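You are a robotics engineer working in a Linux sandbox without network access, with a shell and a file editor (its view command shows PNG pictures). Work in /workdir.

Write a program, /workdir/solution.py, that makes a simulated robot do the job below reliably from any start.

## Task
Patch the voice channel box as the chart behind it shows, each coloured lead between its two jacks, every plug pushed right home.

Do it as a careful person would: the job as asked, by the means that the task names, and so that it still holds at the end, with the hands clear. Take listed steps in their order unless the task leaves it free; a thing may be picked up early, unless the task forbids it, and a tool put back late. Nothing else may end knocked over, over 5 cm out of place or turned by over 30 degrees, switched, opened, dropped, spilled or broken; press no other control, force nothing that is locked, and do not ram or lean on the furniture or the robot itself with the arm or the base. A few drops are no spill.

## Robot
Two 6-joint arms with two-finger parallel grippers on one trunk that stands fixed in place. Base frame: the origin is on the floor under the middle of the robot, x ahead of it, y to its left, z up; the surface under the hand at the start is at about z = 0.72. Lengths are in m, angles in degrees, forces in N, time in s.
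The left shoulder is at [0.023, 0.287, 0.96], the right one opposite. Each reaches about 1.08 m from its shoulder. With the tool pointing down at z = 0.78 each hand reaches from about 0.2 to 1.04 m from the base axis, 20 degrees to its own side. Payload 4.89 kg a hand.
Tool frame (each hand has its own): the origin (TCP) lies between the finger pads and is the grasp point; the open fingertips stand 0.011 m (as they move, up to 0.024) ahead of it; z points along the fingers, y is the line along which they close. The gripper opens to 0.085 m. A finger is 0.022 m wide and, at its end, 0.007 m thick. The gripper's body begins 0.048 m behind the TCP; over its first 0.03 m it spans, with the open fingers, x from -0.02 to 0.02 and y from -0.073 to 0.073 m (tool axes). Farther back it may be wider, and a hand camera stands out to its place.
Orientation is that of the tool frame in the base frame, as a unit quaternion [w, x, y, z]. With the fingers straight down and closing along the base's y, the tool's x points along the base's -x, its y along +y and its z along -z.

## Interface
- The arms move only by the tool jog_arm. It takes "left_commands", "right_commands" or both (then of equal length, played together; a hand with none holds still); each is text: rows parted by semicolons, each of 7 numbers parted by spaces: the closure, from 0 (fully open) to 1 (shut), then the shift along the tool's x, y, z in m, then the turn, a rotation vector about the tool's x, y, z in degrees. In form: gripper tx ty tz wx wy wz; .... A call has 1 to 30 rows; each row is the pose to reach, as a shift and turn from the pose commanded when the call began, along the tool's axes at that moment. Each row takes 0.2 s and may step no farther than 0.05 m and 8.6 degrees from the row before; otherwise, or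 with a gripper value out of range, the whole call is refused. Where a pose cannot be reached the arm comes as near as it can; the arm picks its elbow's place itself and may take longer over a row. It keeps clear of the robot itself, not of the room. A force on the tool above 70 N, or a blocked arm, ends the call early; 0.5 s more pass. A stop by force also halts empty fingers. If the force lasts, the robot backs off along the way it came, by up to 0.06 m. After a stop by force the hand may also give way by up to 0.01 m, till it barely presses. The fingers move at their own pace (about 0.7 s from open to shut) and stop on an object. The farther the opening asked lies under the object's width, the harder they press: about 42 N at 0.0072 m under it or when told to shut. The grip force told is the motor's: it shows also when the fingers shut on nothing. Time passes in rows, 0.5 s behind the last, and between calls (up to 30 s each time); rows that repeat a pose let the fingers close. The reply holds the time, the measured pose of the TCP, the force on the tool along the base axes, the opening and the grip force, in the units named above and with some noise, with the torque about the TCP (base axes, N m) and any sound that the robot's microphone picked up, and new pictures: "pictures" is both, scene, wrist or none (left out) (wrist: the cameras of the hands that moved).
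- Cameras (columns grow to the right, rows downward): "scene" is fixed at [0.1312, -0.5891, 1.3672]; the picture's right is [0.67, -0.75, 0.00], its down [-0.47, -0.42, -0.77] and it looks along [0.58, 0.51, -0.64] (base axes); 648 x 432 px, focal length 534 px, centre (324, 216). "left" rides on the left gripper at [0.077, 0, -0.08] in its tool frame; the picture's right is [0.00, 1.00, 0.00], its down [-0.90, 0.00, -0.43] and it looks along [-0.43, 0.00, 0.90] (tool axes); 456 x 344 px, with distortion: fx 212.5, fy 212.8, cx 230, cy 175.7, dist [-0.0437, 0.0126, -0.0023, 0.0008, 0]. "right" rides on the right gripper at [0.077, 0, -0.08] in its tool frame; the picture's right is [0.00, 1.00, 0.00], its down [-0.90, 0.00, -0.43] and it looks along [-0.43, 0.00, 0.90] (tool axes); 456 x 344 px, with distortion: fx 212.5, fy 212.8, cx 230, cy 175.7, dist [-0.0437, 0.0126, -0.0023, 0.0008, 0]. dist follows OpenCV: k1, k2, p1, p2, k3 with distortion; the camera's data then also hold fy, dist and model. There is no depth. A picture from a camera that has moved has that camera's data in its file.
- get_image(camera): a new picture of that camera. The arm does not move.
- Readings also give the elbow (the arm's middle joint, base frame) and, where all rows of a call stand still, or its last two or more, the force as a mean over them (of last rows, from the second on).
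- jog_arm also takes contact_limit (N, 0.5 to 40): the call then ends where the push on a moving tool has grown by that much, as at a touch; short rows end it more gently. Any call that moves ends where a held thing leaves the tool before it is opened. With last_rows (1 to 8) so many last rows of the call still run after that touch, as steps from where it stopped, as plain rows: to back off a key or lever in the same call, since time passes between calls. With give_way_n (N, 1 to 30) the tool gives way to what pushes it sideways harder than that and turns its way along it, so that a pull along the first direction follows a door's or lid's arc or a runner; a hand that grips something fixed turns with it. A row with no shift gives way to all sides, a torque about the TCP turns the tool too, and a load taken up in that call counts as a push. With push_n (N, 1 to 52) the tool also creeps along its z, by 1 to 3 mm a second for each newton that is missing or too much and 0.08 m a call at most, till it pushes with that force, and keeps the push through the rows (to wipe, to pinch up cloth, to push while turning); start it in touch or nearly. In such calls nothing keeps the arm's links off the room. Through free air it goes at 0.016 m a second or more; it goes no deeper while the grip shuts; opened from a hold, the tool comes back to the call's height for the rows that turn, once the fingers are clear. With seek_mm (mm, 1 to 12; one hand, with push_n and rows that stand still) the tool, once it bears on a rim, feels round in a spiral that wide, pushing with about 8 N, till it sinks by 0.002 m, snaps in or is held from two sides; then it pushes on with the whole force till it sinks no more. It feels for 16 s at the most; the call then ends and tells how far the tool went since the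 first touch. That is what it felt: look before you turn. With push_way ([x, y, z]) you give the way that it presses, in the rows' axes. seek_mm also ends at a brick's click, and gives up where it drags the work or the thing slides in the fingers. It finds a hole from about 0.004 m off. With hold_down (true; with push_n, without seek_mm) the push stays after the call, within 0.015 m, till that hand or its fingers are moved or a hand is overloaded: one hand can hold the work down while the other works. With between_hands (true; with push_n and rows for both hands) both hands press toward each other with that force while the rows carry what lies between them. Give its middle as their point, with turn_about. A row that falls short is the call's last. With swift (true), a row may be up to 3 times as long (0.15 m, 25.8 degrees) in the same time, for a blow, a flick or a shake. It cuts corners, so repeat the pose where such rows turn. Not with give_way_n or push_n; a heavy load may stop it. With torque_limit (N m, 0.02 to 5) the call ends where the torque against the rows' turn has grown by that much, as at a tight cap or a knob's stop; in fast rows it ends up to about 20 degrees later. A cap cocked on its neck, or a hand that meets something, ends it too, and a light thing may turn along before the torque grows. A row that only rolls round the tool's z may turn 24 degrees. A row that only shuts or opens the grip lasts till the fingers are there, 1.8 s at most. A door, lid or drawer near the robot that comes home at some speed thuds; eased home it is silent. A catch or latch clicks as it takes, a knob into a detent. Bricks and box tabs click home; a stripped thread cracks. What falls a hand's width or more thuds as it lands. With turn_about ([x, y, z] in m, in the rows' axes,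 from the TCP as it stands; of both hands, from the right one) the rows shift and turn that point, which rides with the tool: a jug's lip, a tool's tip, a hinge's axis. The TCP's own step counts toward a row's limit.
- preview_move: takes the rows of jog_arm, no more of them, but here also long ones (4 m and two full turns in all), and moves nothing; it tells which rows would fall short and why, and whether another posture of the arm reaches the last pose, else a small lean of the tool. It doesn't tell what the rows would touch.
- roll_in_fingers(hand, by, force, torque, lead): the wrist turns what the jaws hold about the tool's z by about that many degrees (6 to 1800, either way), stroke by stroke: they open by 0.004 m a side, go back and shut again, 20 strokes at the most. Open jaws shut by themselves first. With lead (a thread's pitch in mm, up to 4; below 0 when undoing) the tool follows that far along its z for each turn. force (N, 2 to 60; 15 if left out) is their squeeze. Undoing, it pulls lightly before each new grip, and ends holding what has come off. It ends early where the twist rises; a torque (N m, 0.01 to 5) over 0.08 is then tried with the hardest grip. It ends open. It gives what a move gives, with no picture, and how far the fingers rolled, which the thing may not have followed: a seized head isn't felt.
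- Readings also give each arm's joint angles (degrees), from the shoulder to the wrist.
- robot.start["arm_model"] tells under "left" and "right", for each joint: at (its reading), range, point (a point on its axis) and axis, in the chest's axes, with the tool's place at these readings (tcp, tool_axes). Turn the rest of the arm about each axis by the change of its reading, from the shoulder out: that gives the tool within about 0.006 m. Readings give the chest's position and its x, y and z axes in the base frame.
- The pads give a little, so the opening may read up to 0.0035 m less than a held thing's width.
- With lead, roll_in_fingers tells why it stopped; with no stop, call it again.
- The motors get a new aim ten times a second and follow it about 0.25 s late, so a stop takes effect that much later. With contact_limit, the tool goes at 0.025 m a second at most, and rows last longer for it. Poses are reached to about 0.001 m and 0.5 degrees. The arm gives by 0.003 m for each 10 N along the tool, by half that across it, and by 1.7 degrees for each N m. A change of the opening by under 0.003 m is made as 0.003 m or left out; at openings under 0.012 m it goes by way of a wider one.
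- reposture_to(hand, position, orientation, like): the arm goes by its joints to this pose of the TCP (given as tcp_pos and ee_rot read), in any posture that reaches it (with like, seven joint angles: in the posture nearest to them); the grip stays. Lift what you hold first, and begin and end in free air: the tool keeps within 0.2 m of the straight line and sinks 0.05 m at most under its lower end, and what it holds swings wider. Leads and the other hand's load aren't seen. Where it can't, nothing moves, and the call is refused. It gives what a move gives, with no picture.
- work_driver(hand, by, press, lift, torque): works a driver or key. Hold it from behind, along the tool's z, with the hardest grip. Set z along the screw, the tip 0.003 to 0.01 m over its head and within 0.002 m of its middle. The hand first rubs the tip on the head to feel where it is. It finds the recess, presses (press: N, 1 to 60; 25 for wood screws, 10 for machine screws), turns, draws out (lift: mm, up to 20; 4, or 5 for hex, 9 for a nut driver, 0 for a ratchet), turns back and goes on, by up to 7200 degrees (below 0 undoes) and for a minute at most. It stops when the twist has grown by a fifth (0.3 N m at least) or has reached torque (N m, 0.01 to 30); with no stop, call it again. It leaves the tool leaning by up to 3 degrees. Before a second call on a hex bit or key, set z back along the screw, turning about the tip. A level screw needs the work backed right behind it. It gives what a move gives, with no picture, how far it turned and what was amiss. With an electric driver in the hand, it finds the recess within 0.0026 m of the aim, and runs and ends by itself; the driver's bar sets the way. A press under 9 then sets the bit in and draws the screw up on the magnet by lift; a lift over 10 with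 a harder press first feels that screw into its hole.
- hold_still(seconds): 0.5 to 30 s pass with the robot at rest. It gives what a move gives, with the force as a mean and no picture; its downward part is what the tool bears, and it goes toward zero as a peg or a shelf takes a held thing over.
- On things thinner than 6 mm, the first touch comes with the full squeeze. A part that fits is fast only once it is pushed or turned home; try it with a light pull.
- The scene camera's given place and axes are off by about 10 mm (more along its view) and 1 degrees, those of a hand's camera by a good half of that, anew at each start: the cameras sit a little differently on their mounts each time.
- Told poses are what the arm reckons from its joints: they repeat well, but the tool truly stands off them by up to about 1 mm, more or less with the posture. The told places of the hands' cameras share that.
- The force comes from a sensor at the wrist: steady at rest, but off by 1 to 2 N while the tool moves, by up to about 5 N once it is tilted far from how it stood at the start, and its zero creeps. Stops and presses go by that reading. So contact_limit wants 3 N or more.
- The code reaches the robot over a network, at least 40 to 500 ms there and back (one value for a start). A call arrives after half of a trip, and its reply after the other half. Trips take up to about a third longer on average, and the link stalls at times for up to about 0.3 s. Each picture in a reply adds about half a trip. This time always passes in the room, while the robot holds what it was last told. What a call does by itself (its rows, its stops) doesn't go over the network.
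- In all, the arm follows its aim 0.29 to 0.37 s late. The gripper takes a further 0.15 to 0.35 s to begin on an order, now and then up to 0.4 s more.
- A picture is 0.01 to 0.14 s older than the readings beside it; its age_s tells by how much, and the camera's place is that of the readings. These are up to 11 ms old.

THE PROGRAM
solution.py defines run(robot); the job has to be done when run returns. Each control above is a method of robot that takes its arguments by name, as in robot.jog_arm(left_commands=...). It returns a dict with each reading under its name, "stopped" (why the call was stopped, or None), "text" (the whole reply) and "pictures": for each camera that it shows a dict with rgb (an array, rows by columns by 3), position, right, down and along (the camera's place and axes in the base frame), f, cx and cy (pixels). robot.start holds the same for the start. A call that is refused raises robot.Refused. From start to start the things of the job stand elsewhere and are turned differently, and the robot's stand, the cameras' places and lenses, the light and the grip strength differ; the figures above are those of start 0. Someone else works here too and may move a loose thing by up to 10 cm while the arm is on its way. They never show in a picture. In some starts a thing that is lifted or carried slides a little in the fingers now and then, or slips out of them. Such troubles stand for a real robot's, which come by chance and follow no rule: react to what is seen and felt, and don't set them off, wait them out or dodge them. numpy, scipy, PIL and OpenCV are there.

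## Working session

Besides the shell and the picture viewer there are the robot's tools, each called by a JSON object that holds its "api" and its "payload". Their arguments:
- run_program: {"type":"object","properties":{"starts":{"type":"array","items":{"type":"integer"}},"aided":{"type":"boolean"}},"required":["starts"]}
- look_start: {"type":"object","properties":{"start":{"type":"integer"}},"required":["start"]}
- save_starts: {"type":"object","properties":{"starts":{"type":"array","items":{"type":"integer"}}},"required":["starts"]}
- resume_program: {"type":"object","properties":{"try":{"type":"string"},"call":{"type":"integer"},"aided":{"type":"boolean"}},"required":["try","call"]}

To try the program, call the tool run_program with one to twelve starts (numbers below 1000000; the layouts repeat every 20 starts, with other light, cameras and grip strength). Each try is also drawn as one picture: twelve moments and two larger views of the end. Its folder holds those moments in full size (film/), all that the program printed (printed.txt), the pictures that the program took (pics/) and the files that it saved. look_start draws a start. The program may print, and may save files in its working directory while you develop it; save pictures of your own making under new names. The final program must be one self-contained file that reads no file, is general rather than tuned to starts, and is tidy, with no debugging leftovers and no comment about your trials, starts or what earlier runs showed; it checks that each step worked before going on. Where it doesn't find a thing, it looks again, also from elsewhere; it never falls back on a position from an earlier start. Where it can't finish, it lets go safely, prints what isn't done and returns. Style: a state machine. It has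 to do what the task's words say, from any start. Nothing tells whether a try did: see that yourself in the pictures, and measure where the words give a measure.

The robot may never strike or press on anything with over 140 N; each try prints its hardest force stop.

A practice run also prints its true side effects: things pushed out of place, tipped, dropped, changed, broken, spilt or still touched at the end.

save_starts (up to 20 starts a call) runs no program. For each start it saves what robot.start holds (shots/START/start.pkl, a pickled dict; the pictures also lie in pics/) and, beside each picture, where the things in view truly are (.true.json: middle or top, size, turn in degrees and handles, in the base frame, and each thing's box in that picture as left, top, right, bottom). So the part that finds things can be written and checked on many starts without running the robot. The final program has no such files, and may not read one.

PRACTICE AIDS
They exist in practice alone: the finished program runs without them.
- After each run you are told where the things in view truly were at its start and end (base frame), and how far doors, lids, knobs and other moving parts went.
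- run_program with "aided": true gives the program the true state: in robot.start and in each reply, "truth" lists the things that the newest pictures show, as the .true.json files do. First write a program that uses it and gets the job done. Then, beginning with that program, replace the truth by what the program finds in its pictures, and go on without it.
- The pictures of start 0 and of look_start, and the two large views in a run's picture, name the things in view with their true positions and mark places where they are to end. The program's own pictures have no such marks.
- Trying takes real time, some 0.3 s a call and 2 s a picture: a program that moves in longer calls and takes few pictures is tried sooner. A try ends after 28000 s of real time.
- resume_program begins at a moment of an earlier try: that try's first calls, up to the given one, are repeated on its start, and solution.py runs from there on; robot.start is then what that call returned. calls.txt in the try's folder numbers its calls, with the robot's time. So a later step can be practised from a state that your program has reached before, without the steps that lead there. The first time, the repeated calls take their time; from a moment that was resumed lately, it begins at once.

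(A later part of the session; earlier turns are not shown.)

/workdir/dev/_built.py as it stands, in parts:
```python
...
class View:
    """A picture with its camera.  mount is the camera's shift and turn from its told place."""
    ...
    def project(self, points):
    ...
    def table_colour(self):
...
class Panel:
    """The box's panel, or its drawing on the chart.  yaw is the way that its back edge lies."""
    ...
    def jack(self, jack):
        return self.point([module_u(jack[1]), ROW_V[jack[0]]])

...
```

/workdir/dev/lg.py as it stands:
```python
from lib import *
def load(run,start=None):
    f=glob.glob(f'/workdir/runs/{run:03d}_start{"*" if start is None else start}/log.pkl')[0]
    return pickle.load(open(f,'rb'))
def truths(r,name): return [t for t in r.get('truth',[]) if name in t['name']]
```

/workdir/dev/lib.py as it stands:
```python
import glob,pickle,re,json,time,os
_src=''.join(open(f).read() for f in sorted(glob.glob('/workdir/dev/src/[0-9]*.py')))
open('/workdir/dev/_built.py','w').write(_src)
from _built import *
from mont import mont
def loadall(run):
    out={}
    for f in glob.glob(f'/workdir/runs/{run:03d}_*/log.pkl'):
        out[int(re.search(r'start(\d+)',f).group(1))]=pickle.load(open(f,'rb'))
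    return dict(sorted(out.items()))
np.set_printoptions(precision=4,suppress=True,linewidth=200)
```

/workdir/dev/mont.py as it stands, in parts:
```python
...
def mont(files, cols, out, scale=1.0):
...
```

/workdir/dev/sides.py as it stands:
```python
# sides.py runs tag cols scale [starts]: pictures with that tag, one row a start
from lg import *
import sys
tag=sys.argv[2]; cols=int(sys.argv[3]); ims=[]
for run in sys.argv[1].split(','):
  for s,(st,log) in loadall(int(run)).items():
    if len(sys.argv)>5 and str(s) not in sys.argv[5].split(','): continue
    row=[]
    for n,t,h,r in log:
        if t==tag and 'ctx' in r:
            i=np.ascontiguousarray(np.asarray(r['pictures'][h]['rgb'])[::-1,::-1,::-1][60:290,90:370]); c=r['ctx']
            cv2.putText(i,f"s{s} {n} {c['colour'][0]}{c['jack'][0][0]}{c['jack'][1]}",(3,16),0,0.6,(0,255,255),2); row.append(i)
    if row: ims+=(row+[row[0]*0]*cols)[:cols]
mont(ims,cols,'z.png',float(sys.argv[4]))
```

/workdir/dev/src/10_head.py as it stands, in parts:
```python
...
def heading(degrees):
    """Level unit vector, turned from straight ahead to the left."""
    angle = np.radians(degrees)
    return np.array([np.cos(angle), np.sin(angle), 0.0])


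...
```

{"api": "run_program", "payload": {"starts": [1,2,3,5], "aided": true}}

```text
start 1: the program ran to its end; ended at 2219 s after 959 calls; force stops 0; side effects: none; picture: runs/026_start1/film.png
truly, at the start (base frame, m): red jumper lead middle [0.692, 0.177, 0.723]; red jumper plug middle [0.574, 0.188, 0.727], turned -115.0 degrees; red jumper plug middle [0.59, 0.221, 0.727], turned -115.0 degrees; yellow jumper lead middle [0.668, -0.225, 0.723]; yellow jumper plug middle [0.561, -0.178, 0.727], turned -105.0 degrees; yellow jumper plug middle [0.552, -0.213, 0.727], turned -105.0 degrees; white jumper lead middle [0.875, 0.243, 0.723]; white jumper plug middle [0.769, 0.29, 0.727], turned -123.0 degrees; white jumper plug middle [0.789, 0.32, 0.727], turned -123.0 degrees; blue jumper lead middle [0.633, -0.118, 0.723]; blue jumper plug middle [0.527, -0.074, 0.727], turned -80.0 degrees; blue jumper plug middle [0.533, -0.109, 0.727], turned -80.0 degrees; low diffuser block middle [0.635, 0.425, 0.747], turned -87.0 degrees; low diffuser block middle [0.71, 0.425, 0.747], turned -88.0 degrees; tall diffuser block middle [0.785, 0.425, 0.772], turned -94.0 degrees; medium diffuser block middle [0.71, 0.5, 0.76], turned -87.0 degrees
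truly, at the end (base frame, m): red jumper lead middle [0.756, 0.095, 0.876]; red jumper plug middle [0.75, 0.038, 0.773], turned 26.0 degrees; red jumper plug middle [0.71, 0.121, 0.772], turned -26.0 degrees; yellow jumper lead middle [0.725, -0.019, 0.777]; yellow jumper plug middle [0.775, 0.071, 0.772], turned -30.0 degrees; yellow jumper plug middle [0.583, -0.054, 0.734], turned -101.0 degrees; white jumper lead middle [0.78, 0.027, 0.818]; white jumper plug middle [0.84, 0.021, 0.78], turned -47.0 degrees; white jumper plug middle [0.747, 0.136, 0.773], turned -131.0 degrees; blue jumper lead middle [0.806, 0.022, 0.861]; blue jumper plug middle [0.808, 0.046, 0.777], turned 7.0 degrees; blue jumper plug middle [0.847, -0.037, 0.772], turned -86.0 degrees; hinge post middle [0.501, -0.477, 0.741], turned -90.0 degrees; china door knob middle [0.42, -0.55, 0.733], turned -90.0 degrees; frame thumb nut middle [0.42, -0.615, 0.727], turned -90.0 degrees; low diffuser block middle [0.635, 0.425, 0.747], turned -87.0 degrees
proud r[1, 0] y[0, -38] w[8, 1] b[5, 0] home 6 t 2219 locate 18 back_out 5 stage 9 regrip 3 measure_box 2 reach_in 1 put_down 2

start 2: the program ran to its end; ended at 1822 s after 762 calls; force stops 0; side effects: none; picture: runs/026_start2/film.png
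truly, at the start (base frame, m): red jumper lead middle [0.769, 0.211, 0.723]; red jumper plug middle [0.661, 0.216, 0.727], turned -124.0 degrees; red jumper plug middle [0.681, 0.245, 0.727], turned -124.0 degrees; yellow jumper lead middle [0.806, -0.269, 0.723]; yellow jumper plug middle [0.693, -0.294, 0.727], turned -68.0 degrees; yellow jumper plug middle [0.706, -0.328, 0.727], turned -68.0 degrees; white jumper lead middle [0.721, 0.297, 0.723]; white jumper plug middle [0.604, 0.304, 0.727], turned -102.0 degrees; white jumper plug middle [0.612, 0.339, 0.727], turned -102.0 degrees; blue jumper lead middle [0.564, -0.143, 0.723]; blue jumper plug middle [0.486, -0.056, 0.727], turned -129.0 degrees; blue jumper plug middle [0.464, -0.084, 0.727], turned -129.0 degrees; tall diffuser block middle [0.735, 0.425, 0.772], turned -94.0 degrees; low diffuser block middle [0.66, 0.425, 0.747], turned -88.0 degrees; low diffuser block middle [0.585, 0.425, 0.747], turned -87.0 degrees; medium diffuser block middle [0.66, 0.5, 0.76], turned -87.0 degrees
truly, at the end (base frame, m): red jumper lead middle [0.779, -0.038, 0.871]; red jumper plug middle [0.785, -0.006, 0.772], turned -115.0 degrees; red jumper plug middle [0.706, -0.053, 0.775], turned -106.0 degrees; yellow jumper lead middle [0.845, -0.294, 0.723]; yellow jumper plug middle [0.735, -0.32, 0.727], turned -66.0 degrees; yellow jumper plug middle [0.736, -0.334, 0.727], turned -77.0 degrees; white jumper lead middle [0.515, -0.039, 0.727]; white jumper plug middle [0.442, -0.118, 0.727], turned -36.0 degrees; white jumper plug middle [0.442, -0.072, 0.73], turned 51.0 degrees; blue jumper lead middle [0.492, -0.301, 0.728]; blue jumper plug middle [0.552, -0.219, 0.727], turned 179.0 degrees; blue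 jumper plug middle [0.597, -0.302, 0.727], turned 81.0 degrees; hinge post middle [0.451, -0.477, 0.741], turned -90.0 degrees; china door knob middle [0.37, -0.55, 0.733], turned -90.0 degrees; low diffuser block middle [0.585, 0.425, 0.747], turned -87.0 degrees; frame thumb nut middle [0.37, -0.615, 0.727], turned -90.0 degrees
proud r[0, 3] y[-45, -45] w[-45, -42] b[-45, -45] home 5 t 1822 locate 15 measure_box 2 back_out 2 stage 3 regrip 2 reach_in 1

start 3: the program ran to its end; ended at 2032 s after 765 calls; force stops 0; side effects: none; picture: runs/026_start3/film.png
truly, at the start (base frame, m): red jumper lead middle [0.689, 0.175, 0.723]; red jumper plug middle [0.573, 0.16, 0.727], turned -91.0 degrees; red jumper plug middle [0.574, 0.196, 0.727], turned -91.0 degrees; yellow jumper lead middle [0.766, -0.402, 0.723]; yellow jumper plug middle [0.668, -0.339, 0.727], turned -113.0 degrees; yellow jumper plug middle [0.654, -0.372, 0.727], turned -113.0 degrees; white jumper lead middle [0.779, 0.306, 0.723]; white jumper plug middle [0.665, 0.281, 0.727], turned -87.0 degrees; white jumper plug middle [0.663, 0.317, 0.727], turned -87.0 degrees; blue jumper lead middle [0.633, -0.199, 0.723]; blue jumper plug middle [0.52, -0.206, 0.727], turned -50.0 degrees; blue jumper plug middle [0.543, -0.233, 0.727], turned -50.0 degrees; low diffuser block middle [0.585, 0.375, 0.747], turned -87.0 degrees; voice channel box middle [0.674, -0.048, 0.743], turned -85.0 degrees; low diffuser block middle [0.66, 0.375, 0.747], turned -88.0 degrees; tall diffuser block middle [0.735, 0.375, 0.772], turned -94.0 degrees
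truly, at the end (base frame, m): red jumper lead middle [0.674, 0.038, 0.834]; red jumper plug middle [0.726, 0.031, 0.772], turned -33.0 degrees; red jumper plug middle [0.74, 0.01, 0.773], turned 122.0 degrees; yellow jumper lead middle [0.838, -0.026, 0.867]; yellow jumper plug middle [0.829, -0.104, 0.772], turned 156.0 degrees; yellow jumper plug middle [0.791, -0.02, 0.772], turned -84.0 degrees; white jumper lead middle [0.799, -0.001, 0.817]; white jumper plug middle [0.842, -0.094, 0.781], turned -42.0 degrees; white jumper plug middle [0.797, -0.078, 0.773], turned 134.0 degrees; blue jumper lead middle [0.875, -0.053, 0.866]; blue jumper plug middle [0.862, -0.129, 0.772], turned -175.0 degrees; blue jumper plug middle [0.823, -0.045, 0.772], turned 6.0 degrees; hinge post middle [0.451, -0.527, 0.741], turned -90.0 degrees; china door knob middle [0.37, -0.6, 0.733], turned -90.0 degrees; frame thumb nut middle [0.37, -0.665, 0.727], turned -90.0 degrees; bell dome middle [0.63, -0.535, 0.729], turned -90.0 degrees
proud r[0, 1] w[9, 1] home 7 t 2032 locate 14 regrip 3 measure_box 8 reach_in 2 stage 4 back_out 1 put_down 1

start 5: the program ran to its end; ended at 1732 s after 662 calls; force stops 0; side effects: jumper yellow lead is still touched; jumper yellow b does not stay where it was left; picture: runs/026_start5/film.png
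truly, at the start (base frame, m): red jumper lead middle [0.661, 0.218, 0.723]; red jumper plug middle [0.572, 0.155, 0.727], turned -51.0 degrees; red jumper plug middle [0.549, 0.183, 0.727], turned -51.0 degrees; yellow jumper lead middle [0.814, -0.395, 0.723]; yellow jumper plug middle [0.702, -0.365, 0.727], turned -96.0 degrees; yellow jumper plug middle [0.698, -0.401, 0.727], turned -96.0 degrees; white jumper lead middle [0.812, 0.297, 0.723]; white jumper plug middle [0.704, 0.256, 0.727], turned -78.0 degrees; white jumper plug middle [0.696, 0.291, 0.727], turned -78.0 degrees; blue jumper lead middle [0.624, -0.158, 0.724]; blue jumper plug middle [0.537, -0.101, 0.727], turned -75.0 degrees; blue jumper plug middle [0.546, -0.135, 0.727], turned -75.0 degrees; tall diffuser block middle [0.785, 0.375, 0.772], turned -94.0 degrees; low diffuser block middle [0.71, 0.375, 0.747], turned -88.0 degrees; low diffuser block middle [0.635, 0.375, 0.747], turned -87.0 degrees; medium diffuser block middle [0.71, 0.45, 0.76], turned -87.0 degrees
truly, at the end (base frame, m): red jumper lead middle [0.663, 0.21, 0.723]; red jumper plug middle [0.573, 0.154, 0.727], turned -50.0 degrees; red jumper plug middle [0.559, 0.159, 0.727], turned -43.0 degrees; yellow jumper lead middle [0.374, 0.466, 1.04]; yellow jumper plug middle [0.357, 0.473, 0.926], turned -93.0 degrees; yellow jumper plug middle [0.379, 0.478, 0.934], turned 95.0 degrees; white jumper lead middle [0.842, -0.048, 0.865]; white jumper plug middle [0.829, -0.093, 0.78], turned -106.0 degrees; white jumper plug middle [0.777, -0.065, 0.773], turned 139.0 degrees; blue jumper lead middle [0.873, -0.11, 0.833]; blue jumper plug middle [0.817, -0.054, 0.772], turned -34.0 degrees; blue jumper plug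 middle [0.8, -0.144, 0.772], turned -115.0 degrees; hinge post middle [0.501, -0.527, 0.741], turned -90.0 degrees; china door knob middle [0.42, -0.6, 0.733], turned -90.0 degrees; low diffuser block middle [0.635, 0.375, 0.747], turned -87.0 degrees; short diffuser block middle [0.635, 0.45, 0.735], turned -94.0 degrees
proud r[-45, -45] y[156, 161] w[8, 1] home 6 t 1731 locate 14 stage 2 regrip 2 measure_box 2
```

```bash
cd /workdir && grep -v -E "find_plugs|best_grasp|measure_plug" runs/026_start1/notes.txt | cut -c1-220 | head -120
```

```text
[0 0s] find_box None None 
[3 7s] calibrate None None 
[20 44s] read_chart None None 
[22 48s] survey None None 
[33 72s] locate blue ('OUT', 3) 
[54 109s] carry blue ('OUT', 3) 
[54 109s]     seat_and_rest turn 40 rest (0.516,0.078,0.726 b158 e0 s0.00) rel -70
[66 158s] enter blue ('OUT', 3) true -0.5 -0.6 42.5 tilt 1 pitch 55
[68 164s] push blue ('OUT', 3) true -0.5 -0.6 25.5 tilt 0 pitch 56
[69 168s]   ! push right [0.7155, -0.0242, 0.7917] F [-2.7, -0.3, 24.6] open 0.0133 lim 27 snap 
[70 168s] release blue ('OUT', 3) true -0.5 -0.6 5.5 tilt 0 pitch 57
[72 172s]   ! release right [0.7145, -0.025, 0.7886] F [-2.5, -0.5, -2.0] open 0.0211 lim 5  stopped in row 3 (right hand): contact
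[77 191s] locate blue ('IN', 5) 
[101 240s] carry blue ('IN', 5) 
[101 240s] stretch_cord blue ('IN', 5) 
[101 240s]     tandem right [  17. -217.   17.   17. -217.   17.] [ 10.  -5. -14.] [ 83.  -6. -14.]
[104 256s]   ! stretch_cord right [0.4849, -0.0514, 0.975] F [-1.0, 2.1, -5.8] open 0.0144 lim 6  stopped in row 21 (right hand): contact
[105 256s] back_out blue ('IN', 5) true 44.8 79.8 6.5 tilt 1 pitch 45
[111 275s] stage blue ('IN', 5) 
[116 294s] let_go blue ('IN', 5) 
[122 308s] locate blue ('IN', 5) 
[143 346s] carry blue ('IN', 5) 
[143 346s] stretch_cord blue ('IN', 5) 
[143 346s]     tandem right [  17. -217.   17.   17. -217.   17.] [ 10.  -5. -14.] [ 83.  -6. -14.]
[146 362s]   ! stretch_cord right [0.4847, -0.052, 0.9755] F [-1.0, 1.4, -5.4] open 0.0144 lim 6  stopped in row 19 (right hand): contact
[147 362s] back_out blue ('IN', 5) true 44.9 79.7 6.5 tilt 1 pitch 45
[153 380s] stage blue ('IN', 5) 
[158 399s] let_go blue ('IN', 5) 
[164 412s] locate blue ('IN', 5) 
[185 450s] carry blue ('IN', 5) 
[185 450s] stretch_cord blue ('IN', 5) 
[185 450s]     tandem right [  17. -217.   17.   17. -217.   17.] [ 10.  -5. -14.] [ 83.  -6. -14.]
[190 470s]   ! stretch_cord right [0.4646, -0.0547, 0.9706] F [-1.4, 1.3, -5.2] open 0.0144 lim 3  stopped in row 15 (right hand): contact
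[190 470s] pinch_cord blue ('IN', 5) 
[193 481s] lead_in blue ('IN', 5) 
[198 498s] enter blue ('IN', 5) true -0.6 0.4 43.5 tilt 4 pitch 45
[200 504s] push blue ('IN', 5) true 0.3 0.3 26.5 tilt 1 pitch 46
[202 508s] regrip blue ('IN', 5) true 0.2 -0.7 16.5 tilt 1 pitch 47
[205 512s] grip_standing blue ('IN', 5) true 0.2 -0.7 16.5 tilt 1 pitch 43
[206 514s] push blue ('IN', 5) true 0.2 -0.7 16.5 tilt 1 pitch 43
[208 517s] regrip blue ('IN', 5) true 0.2 -0.7 16.5 tilt 1 pitch 46
[211 520s] grip_standing blue ('IN', 5) true 0.2 -0.7 16.5 tilt 1 pitch 44
[212 522s] push blue ('IN', 5) true 0.2 -0.7 16.5 tilt 1 pitch 44
[214 524s] release blue ('IN', 5) true 0.2 -0.7 16.5 tilt 1 pitch 46
[215 527s]   ! release left [0.8415, -0.0337, 0.8637] F [-7.6, -1.4, -3.1] open 0.003 lim 5  stopped in row 9 (left hand): contact
[217 532s]   ! release left [0.8352, -0.0297, 0.89] F [-5.0, 0.1, -2.3] open 0.0204 lim 5  stopped in row 8 (left hand): contact
[229 566s] measure_box blue ('IN', 5) 
[234 578s] reach_in blue ('IN', 5) 
[242 598s] grip_standing blue ('IN', 5) true 0.6 -0.6 20.4 tilt 1 pitch 45
[243 600s] push blue ('IN', 5) true 1.1 0.3 19.4 tilt 1 pitch 45
[245 603s] regrip blue ('IN', 5) true 0.6 -0.6 9.4 tilt 1 pitch 46
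[248 607s] grip_standing blue ('IN', 5) true 0.6 -0.6 9.4 tilt 1 pitch 44
[249 609s] push blue ('IN', 5) true 0.6 -0.6 9.4 tilt 1 pitch 44
[250 611s]   ! push left [0.7606, -0.117, 0.7905] F [-3.9, 1.5, 16.0] open 0.0133 lim 27 snap 
[251 611s] release blue ('IN', 5) true 0.6 -0.6 7.4 tilt 1 pitch 45
[253 615s]   ! release left [0.7601, -0.117, 0.7905] F [-1.9, 2.1, 2.1] open 0.0211 lim 5  stopped in row 3 (left hand): contact
[261 637s] locate white ('OUT', 4) 
[265 643s]     tight route locate -0.008
[269 651s]     tight route locate -0.008
[286 684s] stage white ('OUT', 4) 
[297 730s] let_go white ('OUT', 4) 
[302 746s] locate white ('OUT', 4) 
[323 783s] carry white ('OUT', 4) 
[323 783s]     seat_and_rest turn -15 rest (0.755,-0.280,0.726 b-101 e0 s0.00) rel 69
[334 832s] enter white ('OUT', 4) true 2.1 0.5 42.4 tilt 0 pitch 45
[336 837s] push white ('OUT', 4) true 0.9 -0.3 26.4 tilt 1 pitch 46
[337 842s]   ! push right [0.7799, -0.0572, 0.7918] F [-5.1, -0.5, 19.4] open 0.0144 lim 27 snap 
[338 842s] release white ('OUT', 4) true 0.9 -0.3 7.4 tilt 1 pitch 47
[340 846s]   ! release right [0.7794, -0.0574, 0.7906] F [-2.8, 1.3, -3.5] open 0.0211 lim 5  stopped in row 2 (right hand): contact
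[346 863s] locate white ('IN', 3) 
[390 944s] locate white ('IN', 3) 
[416 990s] stage white ('IN', 3) 
[421 1015s] let_go white ('IN', 3) 
[426 1026s] locate white ('IN', 3) 
[449 1066s] carry white ('IN', 3) 
[449 1066s] stretch_cord white ('IN', 3) 
[449 1066s]     tandem right [ -26.  -76.  -93.  -26. -125.  -93.] [ 10.  -5. -14.] [-50.  13.   7.]
[451 1076s]   ! stretch_cord right [0.583, -0.1009, 0.9383] F [0.0, -0.3, -1.0] open 0.0133 lim 6  stopped in row 18 (right hand): contact
[452 1076s] back_out white ('IN', 3) true 55.2 -22.6 7.4 tilt 0 pitch 4
[457 1092s] stage white ('IN', 3) 
[462 1111s] let_go white ('IN', 3) 
[466 1120s] locate white ('IN', 3) 
[489 1160s] carry white ('IN', 3) 
[489 1160s] stretch_cord white ('IN', 3) 
[489 1160s]     tandem right [ -26.  -76.  -93.  -26. -125.  -93.] [ 10.  -5. -14.] [-50.  13.   7.]
[494 1180s]   ! stretch_cord right [0.528, -0.1019, 0.9725] F [-1.5, 2.1, -5.8] open 0.0133 lim 3  stopped in row 19 (right hand): contact
[494 1180s] pinch_cord white ('IN', 3) 
[497 1192s] lead_in white ('IN', 3) 
[502 1207s] enter white ('IN', 3) true -1.8 0.1 43.4 tilt 14 pitch 50
[504 1212s]     missed [ 0.5  0.  -0.1] true -1.8 0.1 35.4 tilt 14 pitch 51
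[507 1217s]     missed [ 4.5  0.  -0.8] true 0.0 -0.8 36.4 tilt 10 pitch 56
[510 1223s]     missed [-2.5  0.   0.9] true -3.1 -0.4 35.4 tilt 20 pitch 47
[513 1229s]     missed [10.   0.  -1.1] true 0.4 0.2 36.4 tilt 6 pitch 62
[516 1236s]     missed [-5.   0.   2.4] true -4.0 0.0 34.4 tilt 25 pitch 44
[519 1242s]     missed [-4.   0.   2.3] true -4.0 0.0 34.4 tilt 24 pitch 46
[522 1248s]     missed [-6.   0.   3.7] true -5.0 0.4 33.4 tilt 28 pitch 43
[525 1255s]     missed [-5.5 -1.   4.4] true -4.9 -1.8 32.4 tilt 29 pitch 44
[527 1256s] back_out white ('IN', 3) true -5.8 -1.4 42.4 tilt 29 pitch 44
[529 1260s]   ! back_out left [0.8749, 0.0134, 0.9092] F [-3.5, -0.3, -3.0] open 0.0207 lim 5  stopped in row 10 (left hand): contact
[532 1268s]   ! back_out right [0.7019, -0.0558, 0.8902] F [-0.6, 1.9, -2.3] open 0.0133 lim 12  stopped in row 9 (right hand): contact
[532 1268s] stage white ('IN', 3) 
[534 1271s]   ! stage right [0.6925, -0.0623, 0.9066] F [2.6, 3.4, -1.6] open 0.0133 lim 12  stopped in row 6 (right hand): contact
[535 1271s] put_down white ('IN', 3) 
[536 1273s]   ! put_down right [0.6944, -0.0617, 0.8953] F [2.2, 2.8, -2.0] open 0.0133 lim 5  stopped in row 5 (right hand): contact
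[536 1273s] let_go white ('IN', 3) 
[541 1288s] measure_box yellow ('OUT', 2) 
[546 1302s] locate yellow ('OUT', 2) 
[568 1347s] carry yellow ('OUT', 2) 
[568 1347s]     seat_and_rest turn 5 rest (0.557,0.133,0.726 b165 e0 s0.00) rel -71
[580 1398s] enter yellow ('OUT', 2) true -0.4 -0.4 43.2 tilt 1 pitch 45
[582 1404s] push yellow ('OUT', 2) true -0.4 -0.4 26.2 tilt 1 pitch 46
[583 1408s]   ! push right [0.7689, 0.0575, 0.7945] F [-3.5, -3.3, 25.9] open 0.0133 lim 27 snap 
[584 1408s] release yellow ('OUT', 2) true -0.4 -0.4 6.2 tilt 0 pitch 47
[586 1412s]   ! release right [0.7677, 0.0561, 0.7908] F [-1.3, 0.0, -1.3] open 0.0211 lim 5  stopped in row 3 (right hand): contact
[591 1432s] locate yellow ('IN', 4) 
[618 1480s] stage yellow ('IN', 4) 
[623 1506s] let_go yellow ('IN', 4) 
[629 1525s] locate yellow ('IN', 4) 
[655 1575s] carry yellow ('IN', 4) 
[655 1575s] stretch_cord yellow ('IN', 4) 
```

```bash
cd /workdir/dev && python3 sides.py 26 side 5 1.15
```

```text
(no output)
```

View /workdir/dev/z.png

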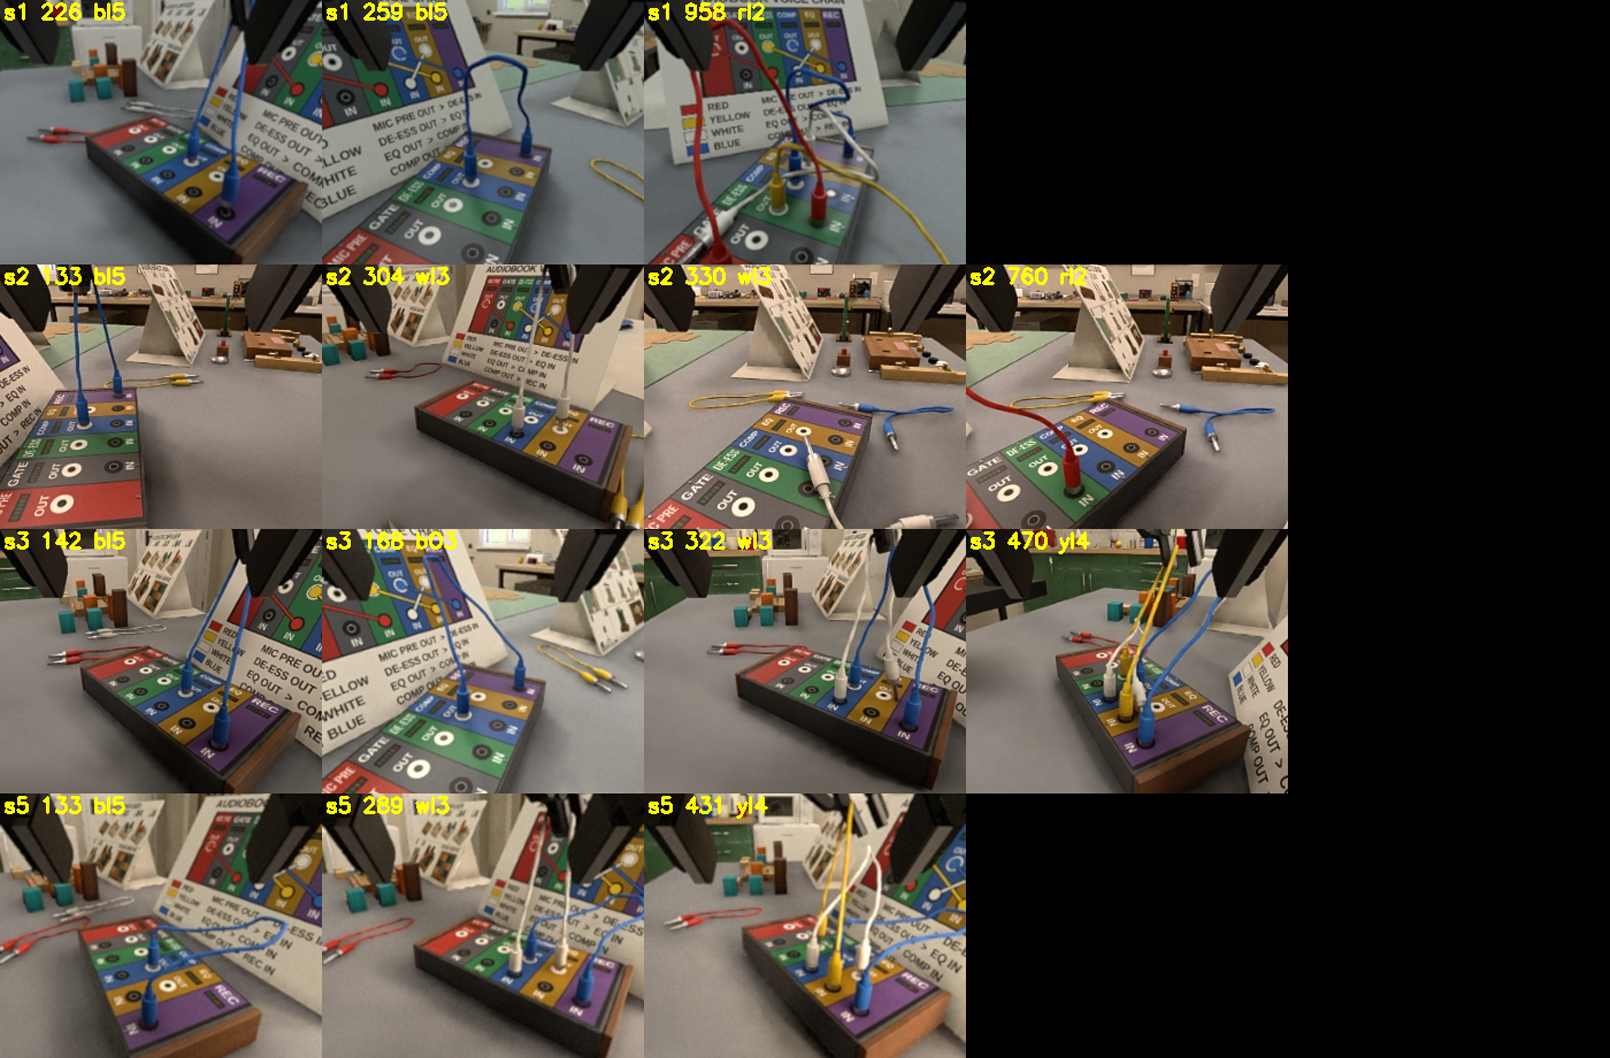

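```bash
cd /workdir/dev && python3 -c "import mujoco" 2>&1 | tail -1; nproc; cat tops.py; ls ../runs/015_start2 ../runs/015_start2/film; python3 - <<'E'
from lg import *
for s,(st,log) in loadall(15).items():
    print(s,[(n,t) for n,t,h,r in log if 'ctx' in r and t in('check_box','enter','finish','top')][:20])
E
```

```text
2
# tops.py run(s) counts : rectified check_box views with that many seated plugs
from lg import *
import sys
ims=[]; counts=[int(c) for c in sys.argv[2].split(',')]
for run in sys.argv[1].split(','):
  for s,(st,log) in loadall(int(run)).items():
    for k in counts:
        im=np.zeros((200,250,3),np.uint8)
        for n,tag,h,r in log:
            if tag in('check_box','inspect') and 'ctx' in r and len(r['ctx']['seated'])==k:
                c=r['ctx']; v=View(r['pictures'][h],c['arms'][h][3]); box=Panel(*c['box'])
                g=uv_grid(0.175,0.14,0.0014)[:200,:250]+[0.02,0.01]
                im=np.clip(v.sample(v.rgb,box.point(g)+UP*0.01),0,255).astype(np.uint8)[...,::-1].copy(); break
        cv2.putText(im,f's{s} n{k}',(3,14),0,0.5,(0,255,255),1); ims.append(im)
mont(ims,int(sys.argv[3]),'z.png',1.0)
../runs/015_start2:
calls.txt
film
film.png
log.pkl
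notes.txt
pics
printed.txt
solution.py

../runs/015_start2/film:
00_0s.png
01_57s.png
02_115s.png
03_196s.png
04_317s.png
05_492s.png
06_754s.png
07_939s.png
08_1163s.png
09_1439s.png
10_1774s.png
11_2097s.png
0 [(33, 'check_box'), (68, 'check_box'), (101, 'enter'), (113, 'check_box'), (144, 'enter'), (160, 'check_box'), (194, 'enter'), (210, 'check_box'), (239, 'enter'), (254, 'check_box'), (293, 'enter'), (302, 'check_box'), (331, 'enter'), (341, 'check_box'), (375, 'enter'), (388, 'check_box'), (424, 'enter')]
1 [(33, 'check_box'), (66, 'enter'), (76, 'check_box'), (112, 'enter'), (122, 'check_box'), (159, 'check_box'), (191, 'enter'), (200, 'check_box'), (231, 'enter'), (240, 'check_box'), (277, 'enter'), (286, 'check_box'), (316, 'enter'), (334, 'check_box'), (371, 'enter'), (380, 'check_box'), (413, 'enter')]
2 [(33, 'check_box'), (66, 'enter'), (76, 'check_box'), (106, 'enter'), (125, 'check_box'), (160, 'enter'), (188, 'check_box'), (222, 'enter'), (243, 'check_box'), (271, 'check_box'), (299, 'check_box'), (327, 'check_box'), (355, 'check_box'), (383, 'check_box'), (411, 'check_box'), (439, 'check_box'), (467, 'check_box'), (495, 'check_box'), (523, 'check_box'), (560, 'check_box')]
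3 [(33, 'check_box'), (72, 'enter'), (81, 'check_box'), (116, 'enter'), (143, 'check_box'), (175, 'check_box'), (207, 'check_box'), (239, 'check_box'), (271, 'check_box'), (303, 'check_box'), (335, 'check_box'), (367, 'check_box'), (399, 'check_box'), (431, 'check_box'), (462, 'check_box'), (501, 'check_box'), (540, 'enter'), (549, 'check_box'), (590, 'enter'), (599, 'check_box')]
4 [(33, 'check_box'), (61, 'check_box'), (100, 'enter'), (109, 'check_box'), (140, 'enter'), (150, 'check_box'), (184, 'enter'), (200, 'check_box'), (232, 'enter'), (241, 'check_box'), (280, 'check_box'), (316, 'enter'), (325, 'check_box'), (357, 'enter'), (366, 'check_box'), (395, 'check_box'), (427, 'enter'), (467, 'check_box'), (508, 'enter'), (517, 'check_box')]
5 [(33, 'check_box'), (72, 'enter'), (81, 'check_box'), (118, 'enter'), (137, 'check_box'), (177, 'check_box'), (216, 'enter'), (234, 'check_box'), (274, 'enter'), (283, 'check_box'), (326, 'check_box'), (362, 'enter'), (377, 'check_box'), (413, 'enter'), (422, 'check_box'), (457, 'check_box'), (490, 'enter'), (508, 'check_box'), (541, 'enter')]
```

```bash
cd /workdir/dev && python3 tops.py 15 1,2,3,4,5,6,7 7
```

```text
(no output)
```

View /workdir/dev/z.png

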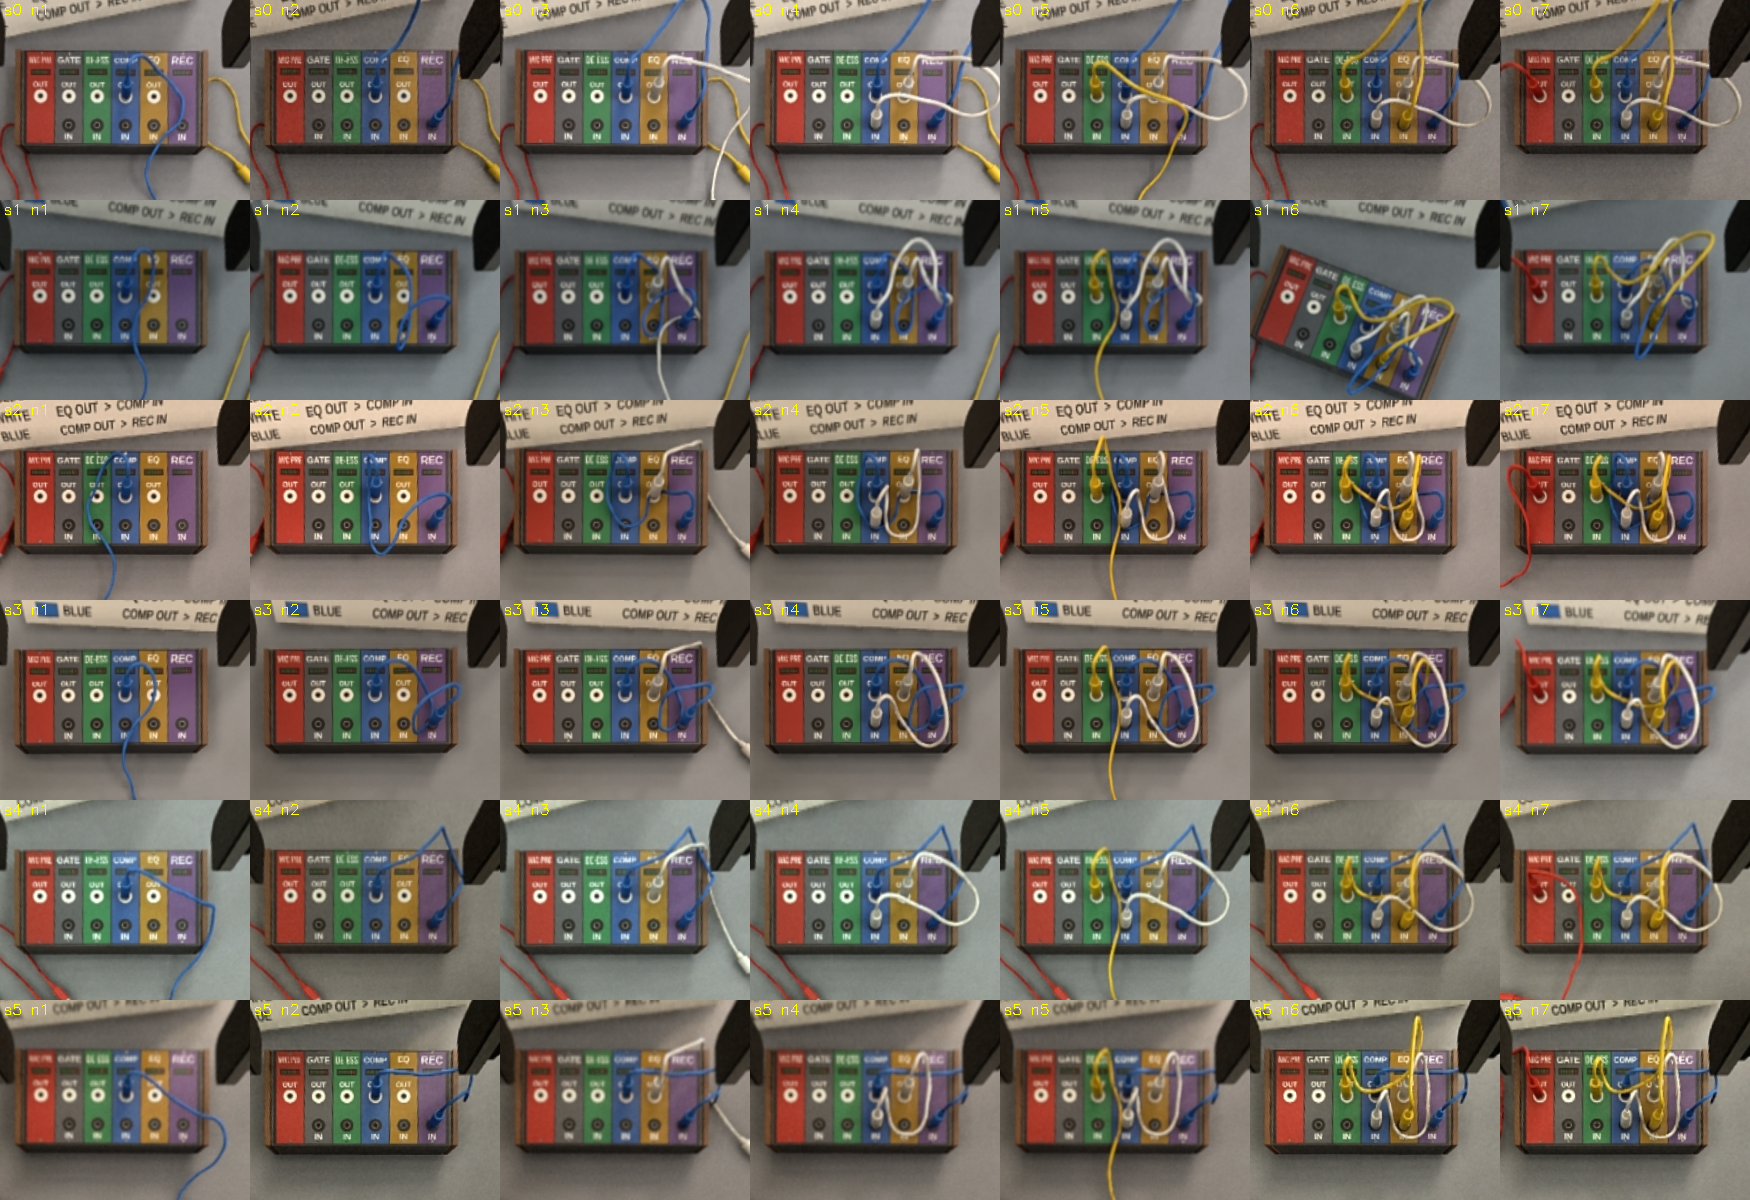

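```bash
cd /workdir && for r in runs/015_start* runs/021_start*; do echo "== $r"; grep -E "^\[.*\] (release|regrip|back_out|put_down)" $r/notes.txt | sed -E "s/\[([0-9]+) [0-9]+s\] //; s/\('(I|O)[A-Z]*', ([0-9])\)/\1\2/; s/true [-0-9.]+ [-0-9.]+ //; s/ tilt.*//; s/release/R/; s/regrip/g/" | tr '\n' ';'; echo; tail -1 $r/printed.txt | cut -c1-150; done
```

```text
== runs/015_start0
R blue O3 4.5;R blue I5 4.5;R white O4 5.5;R white I3 5.5;R yellow O2 5.5;R yellow I4 5.5;R red O0 5.5;R red I2 5.5;
home 8 t 1141 locate 9 stage 1
== runs/015_start1
R blue O3 5.4;R blue I5 5.4;R white O4 7.4;R white I3 5.4;R yellow O2 6.4;R yellow I4 6.4;R red O0 6.6;R red I2 6.6;
home 8 t 1078 locate 9 stage 1 measure_box 1
== runs/015_start2
R blue O3 6.2;R blue I5 6.2;g white O4 9.2;g white O4 9.2;R white O4 9.2;g white I3 8.2;g white I3 10.2;R white I3 8.2;g white O4 9.2;g white O4 9.2;R white O4 9.2;g white O4 9.2;g white O4 9.2;R white O4 9.2;g white O4 9.2;g white O4 9.2;R white O4 9.2;g white O4 9.2;g white O4 9.2;R white O4 9.2;g white O4 9.2;g white O4 9.2;R white O4 9.2;g white O4 9.2;g white O4 9.2;R white O4 9.2;g white O4 9.2;g white O4 9.2;R white O4 9.2;g white O4 9.2;g white O4 9.2;R white O4 9.2;g white O4 10.2;g white O4 9.2;R white O4 9.2;g white O4 9.2;g white O4 9.2;R white O4 9.2;R yellow O2 6.2;R yellow I4 6.2;R red O0 6.2;R red I2 6.2;
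home 6 t 2097 locate 10 regrip 24 reach_in 10 stage 2
== runs/015_start3
R blue O3 6.1;g blue I5 8.2;g blue I5 9.2;R blue I5 8.2;g blue I5 8.4;g blue I5 9.4;R blue I5 9.4;g blue I5 7.4;g blue I5 9.4;R blue I5 9.4;g blue I5 7.2;g blue I5 9.2;R blue I5 8.2;g blue I5 8.3;g blue I5 9.3;R blue I5 8.3;g blue I5 8.4;g blue I5 10.4;R blue I5 8.4;g blue I5 8.3;g blue I5 9.3;R blue I5 8.3;g blue I5 8.6;g blue I5 9.6;R blue I5 8.6;g blue I5 8.5;g blue I5 9.5;R blue I5 9.5;g blue I5 7.9;g blue I5 9.9;R blue I5 8.9;g blue I5 8.4;g blue I5 9.4;R blue I5 9.4;R white O4 5.4;R white I3 6.5;R yellow O2 6.7;g yellow I4 9.5;g yellow I4 9.5;R yellow I4 9.5;R yellow I4 8.7;R red O0 5.7;R red I2 6.7;
home 7 t 2351 measure_box 18 locate 11 regrip 24 reach_in 11 stage 3
== runs/015_start4
put_down blue O3 ;R blue O3 6.1;R blue I5 6.1;R white O4 6.1;R white I3 6.1;R yellow O2 6.1;R yellow I4 6.1;put_down red O0 ;back_out red O0 41.1;R red O0 5.3;R red I2 6.3;
home 8 t 1574 locate 12 put_down 2 measure_box 2 stage 2 back_out 1
== runs/015_start5
R blue O3 7.2;R blue I5 6.2;R white O4 7.1;R white I3 6.1;g yellow O2 18.3;R yellow O2 7.3;R yellow I4 7.4;R red O0 7.4;R red I2 7.4;
home 8 t 1617 measure_box 6 locate 11 stage 3 regrip 1
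== runs/021_start1
R blue O3 5.3;R blue I5 5.3;R white O4 6.3;R white I3 6.3;R yellow O2 6.3;R yellow I4 5.3;R red O0 5.3;R red I2 5.3;
proud r[0, -1] home 8 t 1112 locate 9 stage 1
== runs/021_start2
R blue O3 5.1;R blue I5 6.1;g white O4 9.1;R white O4 6.1;R yellow O2 5.7;R yellow I4 6.7;
proud r[-45, -45] y[2, 1] w[2, -45] b[-45, -45] home 5 t 1806 locate 17 regrip 1 measure_box 3 stage 2
== runs/021_start3
R blue O3 6.2;
proud r[-45, -45] y[-45, -45] w[-45, -45] b[-45, 0] home 1 t 199 locate 1
== runs/021_start5
R blue O3 7.1;R blue I5 7.1;g white O4 10.2;g white O4 10.2;R white O4 9.2;R white I3 7.2;R white O4 10.3;R white O4 9.5;R white O4 10.3;R yellow O2 5.4;g yellow I4 9.4;g yellow I4 9.4;R yellow I4 9.4;g yellow I4 9.4;g yellow I4 9.4;R yellow I4 9.4;g yellow I4 9.4;g yellow I4 9.4;R yellow I4 9.4;R red O0 6.4;R red I2 6.4;
proud y[4, 0] w[4, 0] home 6 t 1954 locate 12 stage 3 measure_box 5 regrip 8 reach_in 5
```

```bash
cd /workdir/dev && cat > jk.py <<'E'
# jk.py runs tag cols [starts]: crops round the jack in work
from lg import *
import sys
ims=[]; tags=sys.argv[2].split(',')
for run in sys.argv[1].split(','):
  for s,(st,log) in loadall(int(run)).items():
    if len(sys.argv)>4 and str(s) not in sys.argv[4].split(','): continue
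    for n,t,h,r in log:
        if t in tags and 'ctx' in r and len(r['ctx']['seated'])>=1 and r['ctx']['colour']!='red':
            c=r['ctx']; v=View(r['pictures'][h],c['arms'][h][3]); box=Panel(*c['box']); j=box.jack(c['jack'])
            S=2; im=cv2.resize(np.clip(v.rgb*110/v.table_colour().mean(),0,255).astype(np.uint8)[...,::-1],None,fx=S,fy=S,interpolation=cv2.INTER_CUBIC)
            P=(v.project(j+np.array([heading(a) for a in range(0,360,30)])*0.0096)+0.5)*S
            for p in P: cv2.circle(im,tuple(p.astype(int)),1,(0,255,0),-1)
            x,y=P.mean(0).astype(int); im=np.pad(im,((200,200),(200,200),(0,0)))[y+200-60:y+200+130,x+200-110:x+200+110][::-1,::-1].copy()
            cv2.putText(im,f"{run}/{s} {n} {c['colour'][0]}{c['jack'][0][0]}{c['jack'][1]}",(3,185),0,0.5,(0,255,255),1); ims.append(im)
mont(ims,int(sys.argv[3]),'z.png',1.0); print(len(ims))
E
python3 jk.py 15,21 enter 8
```

```text
44
```

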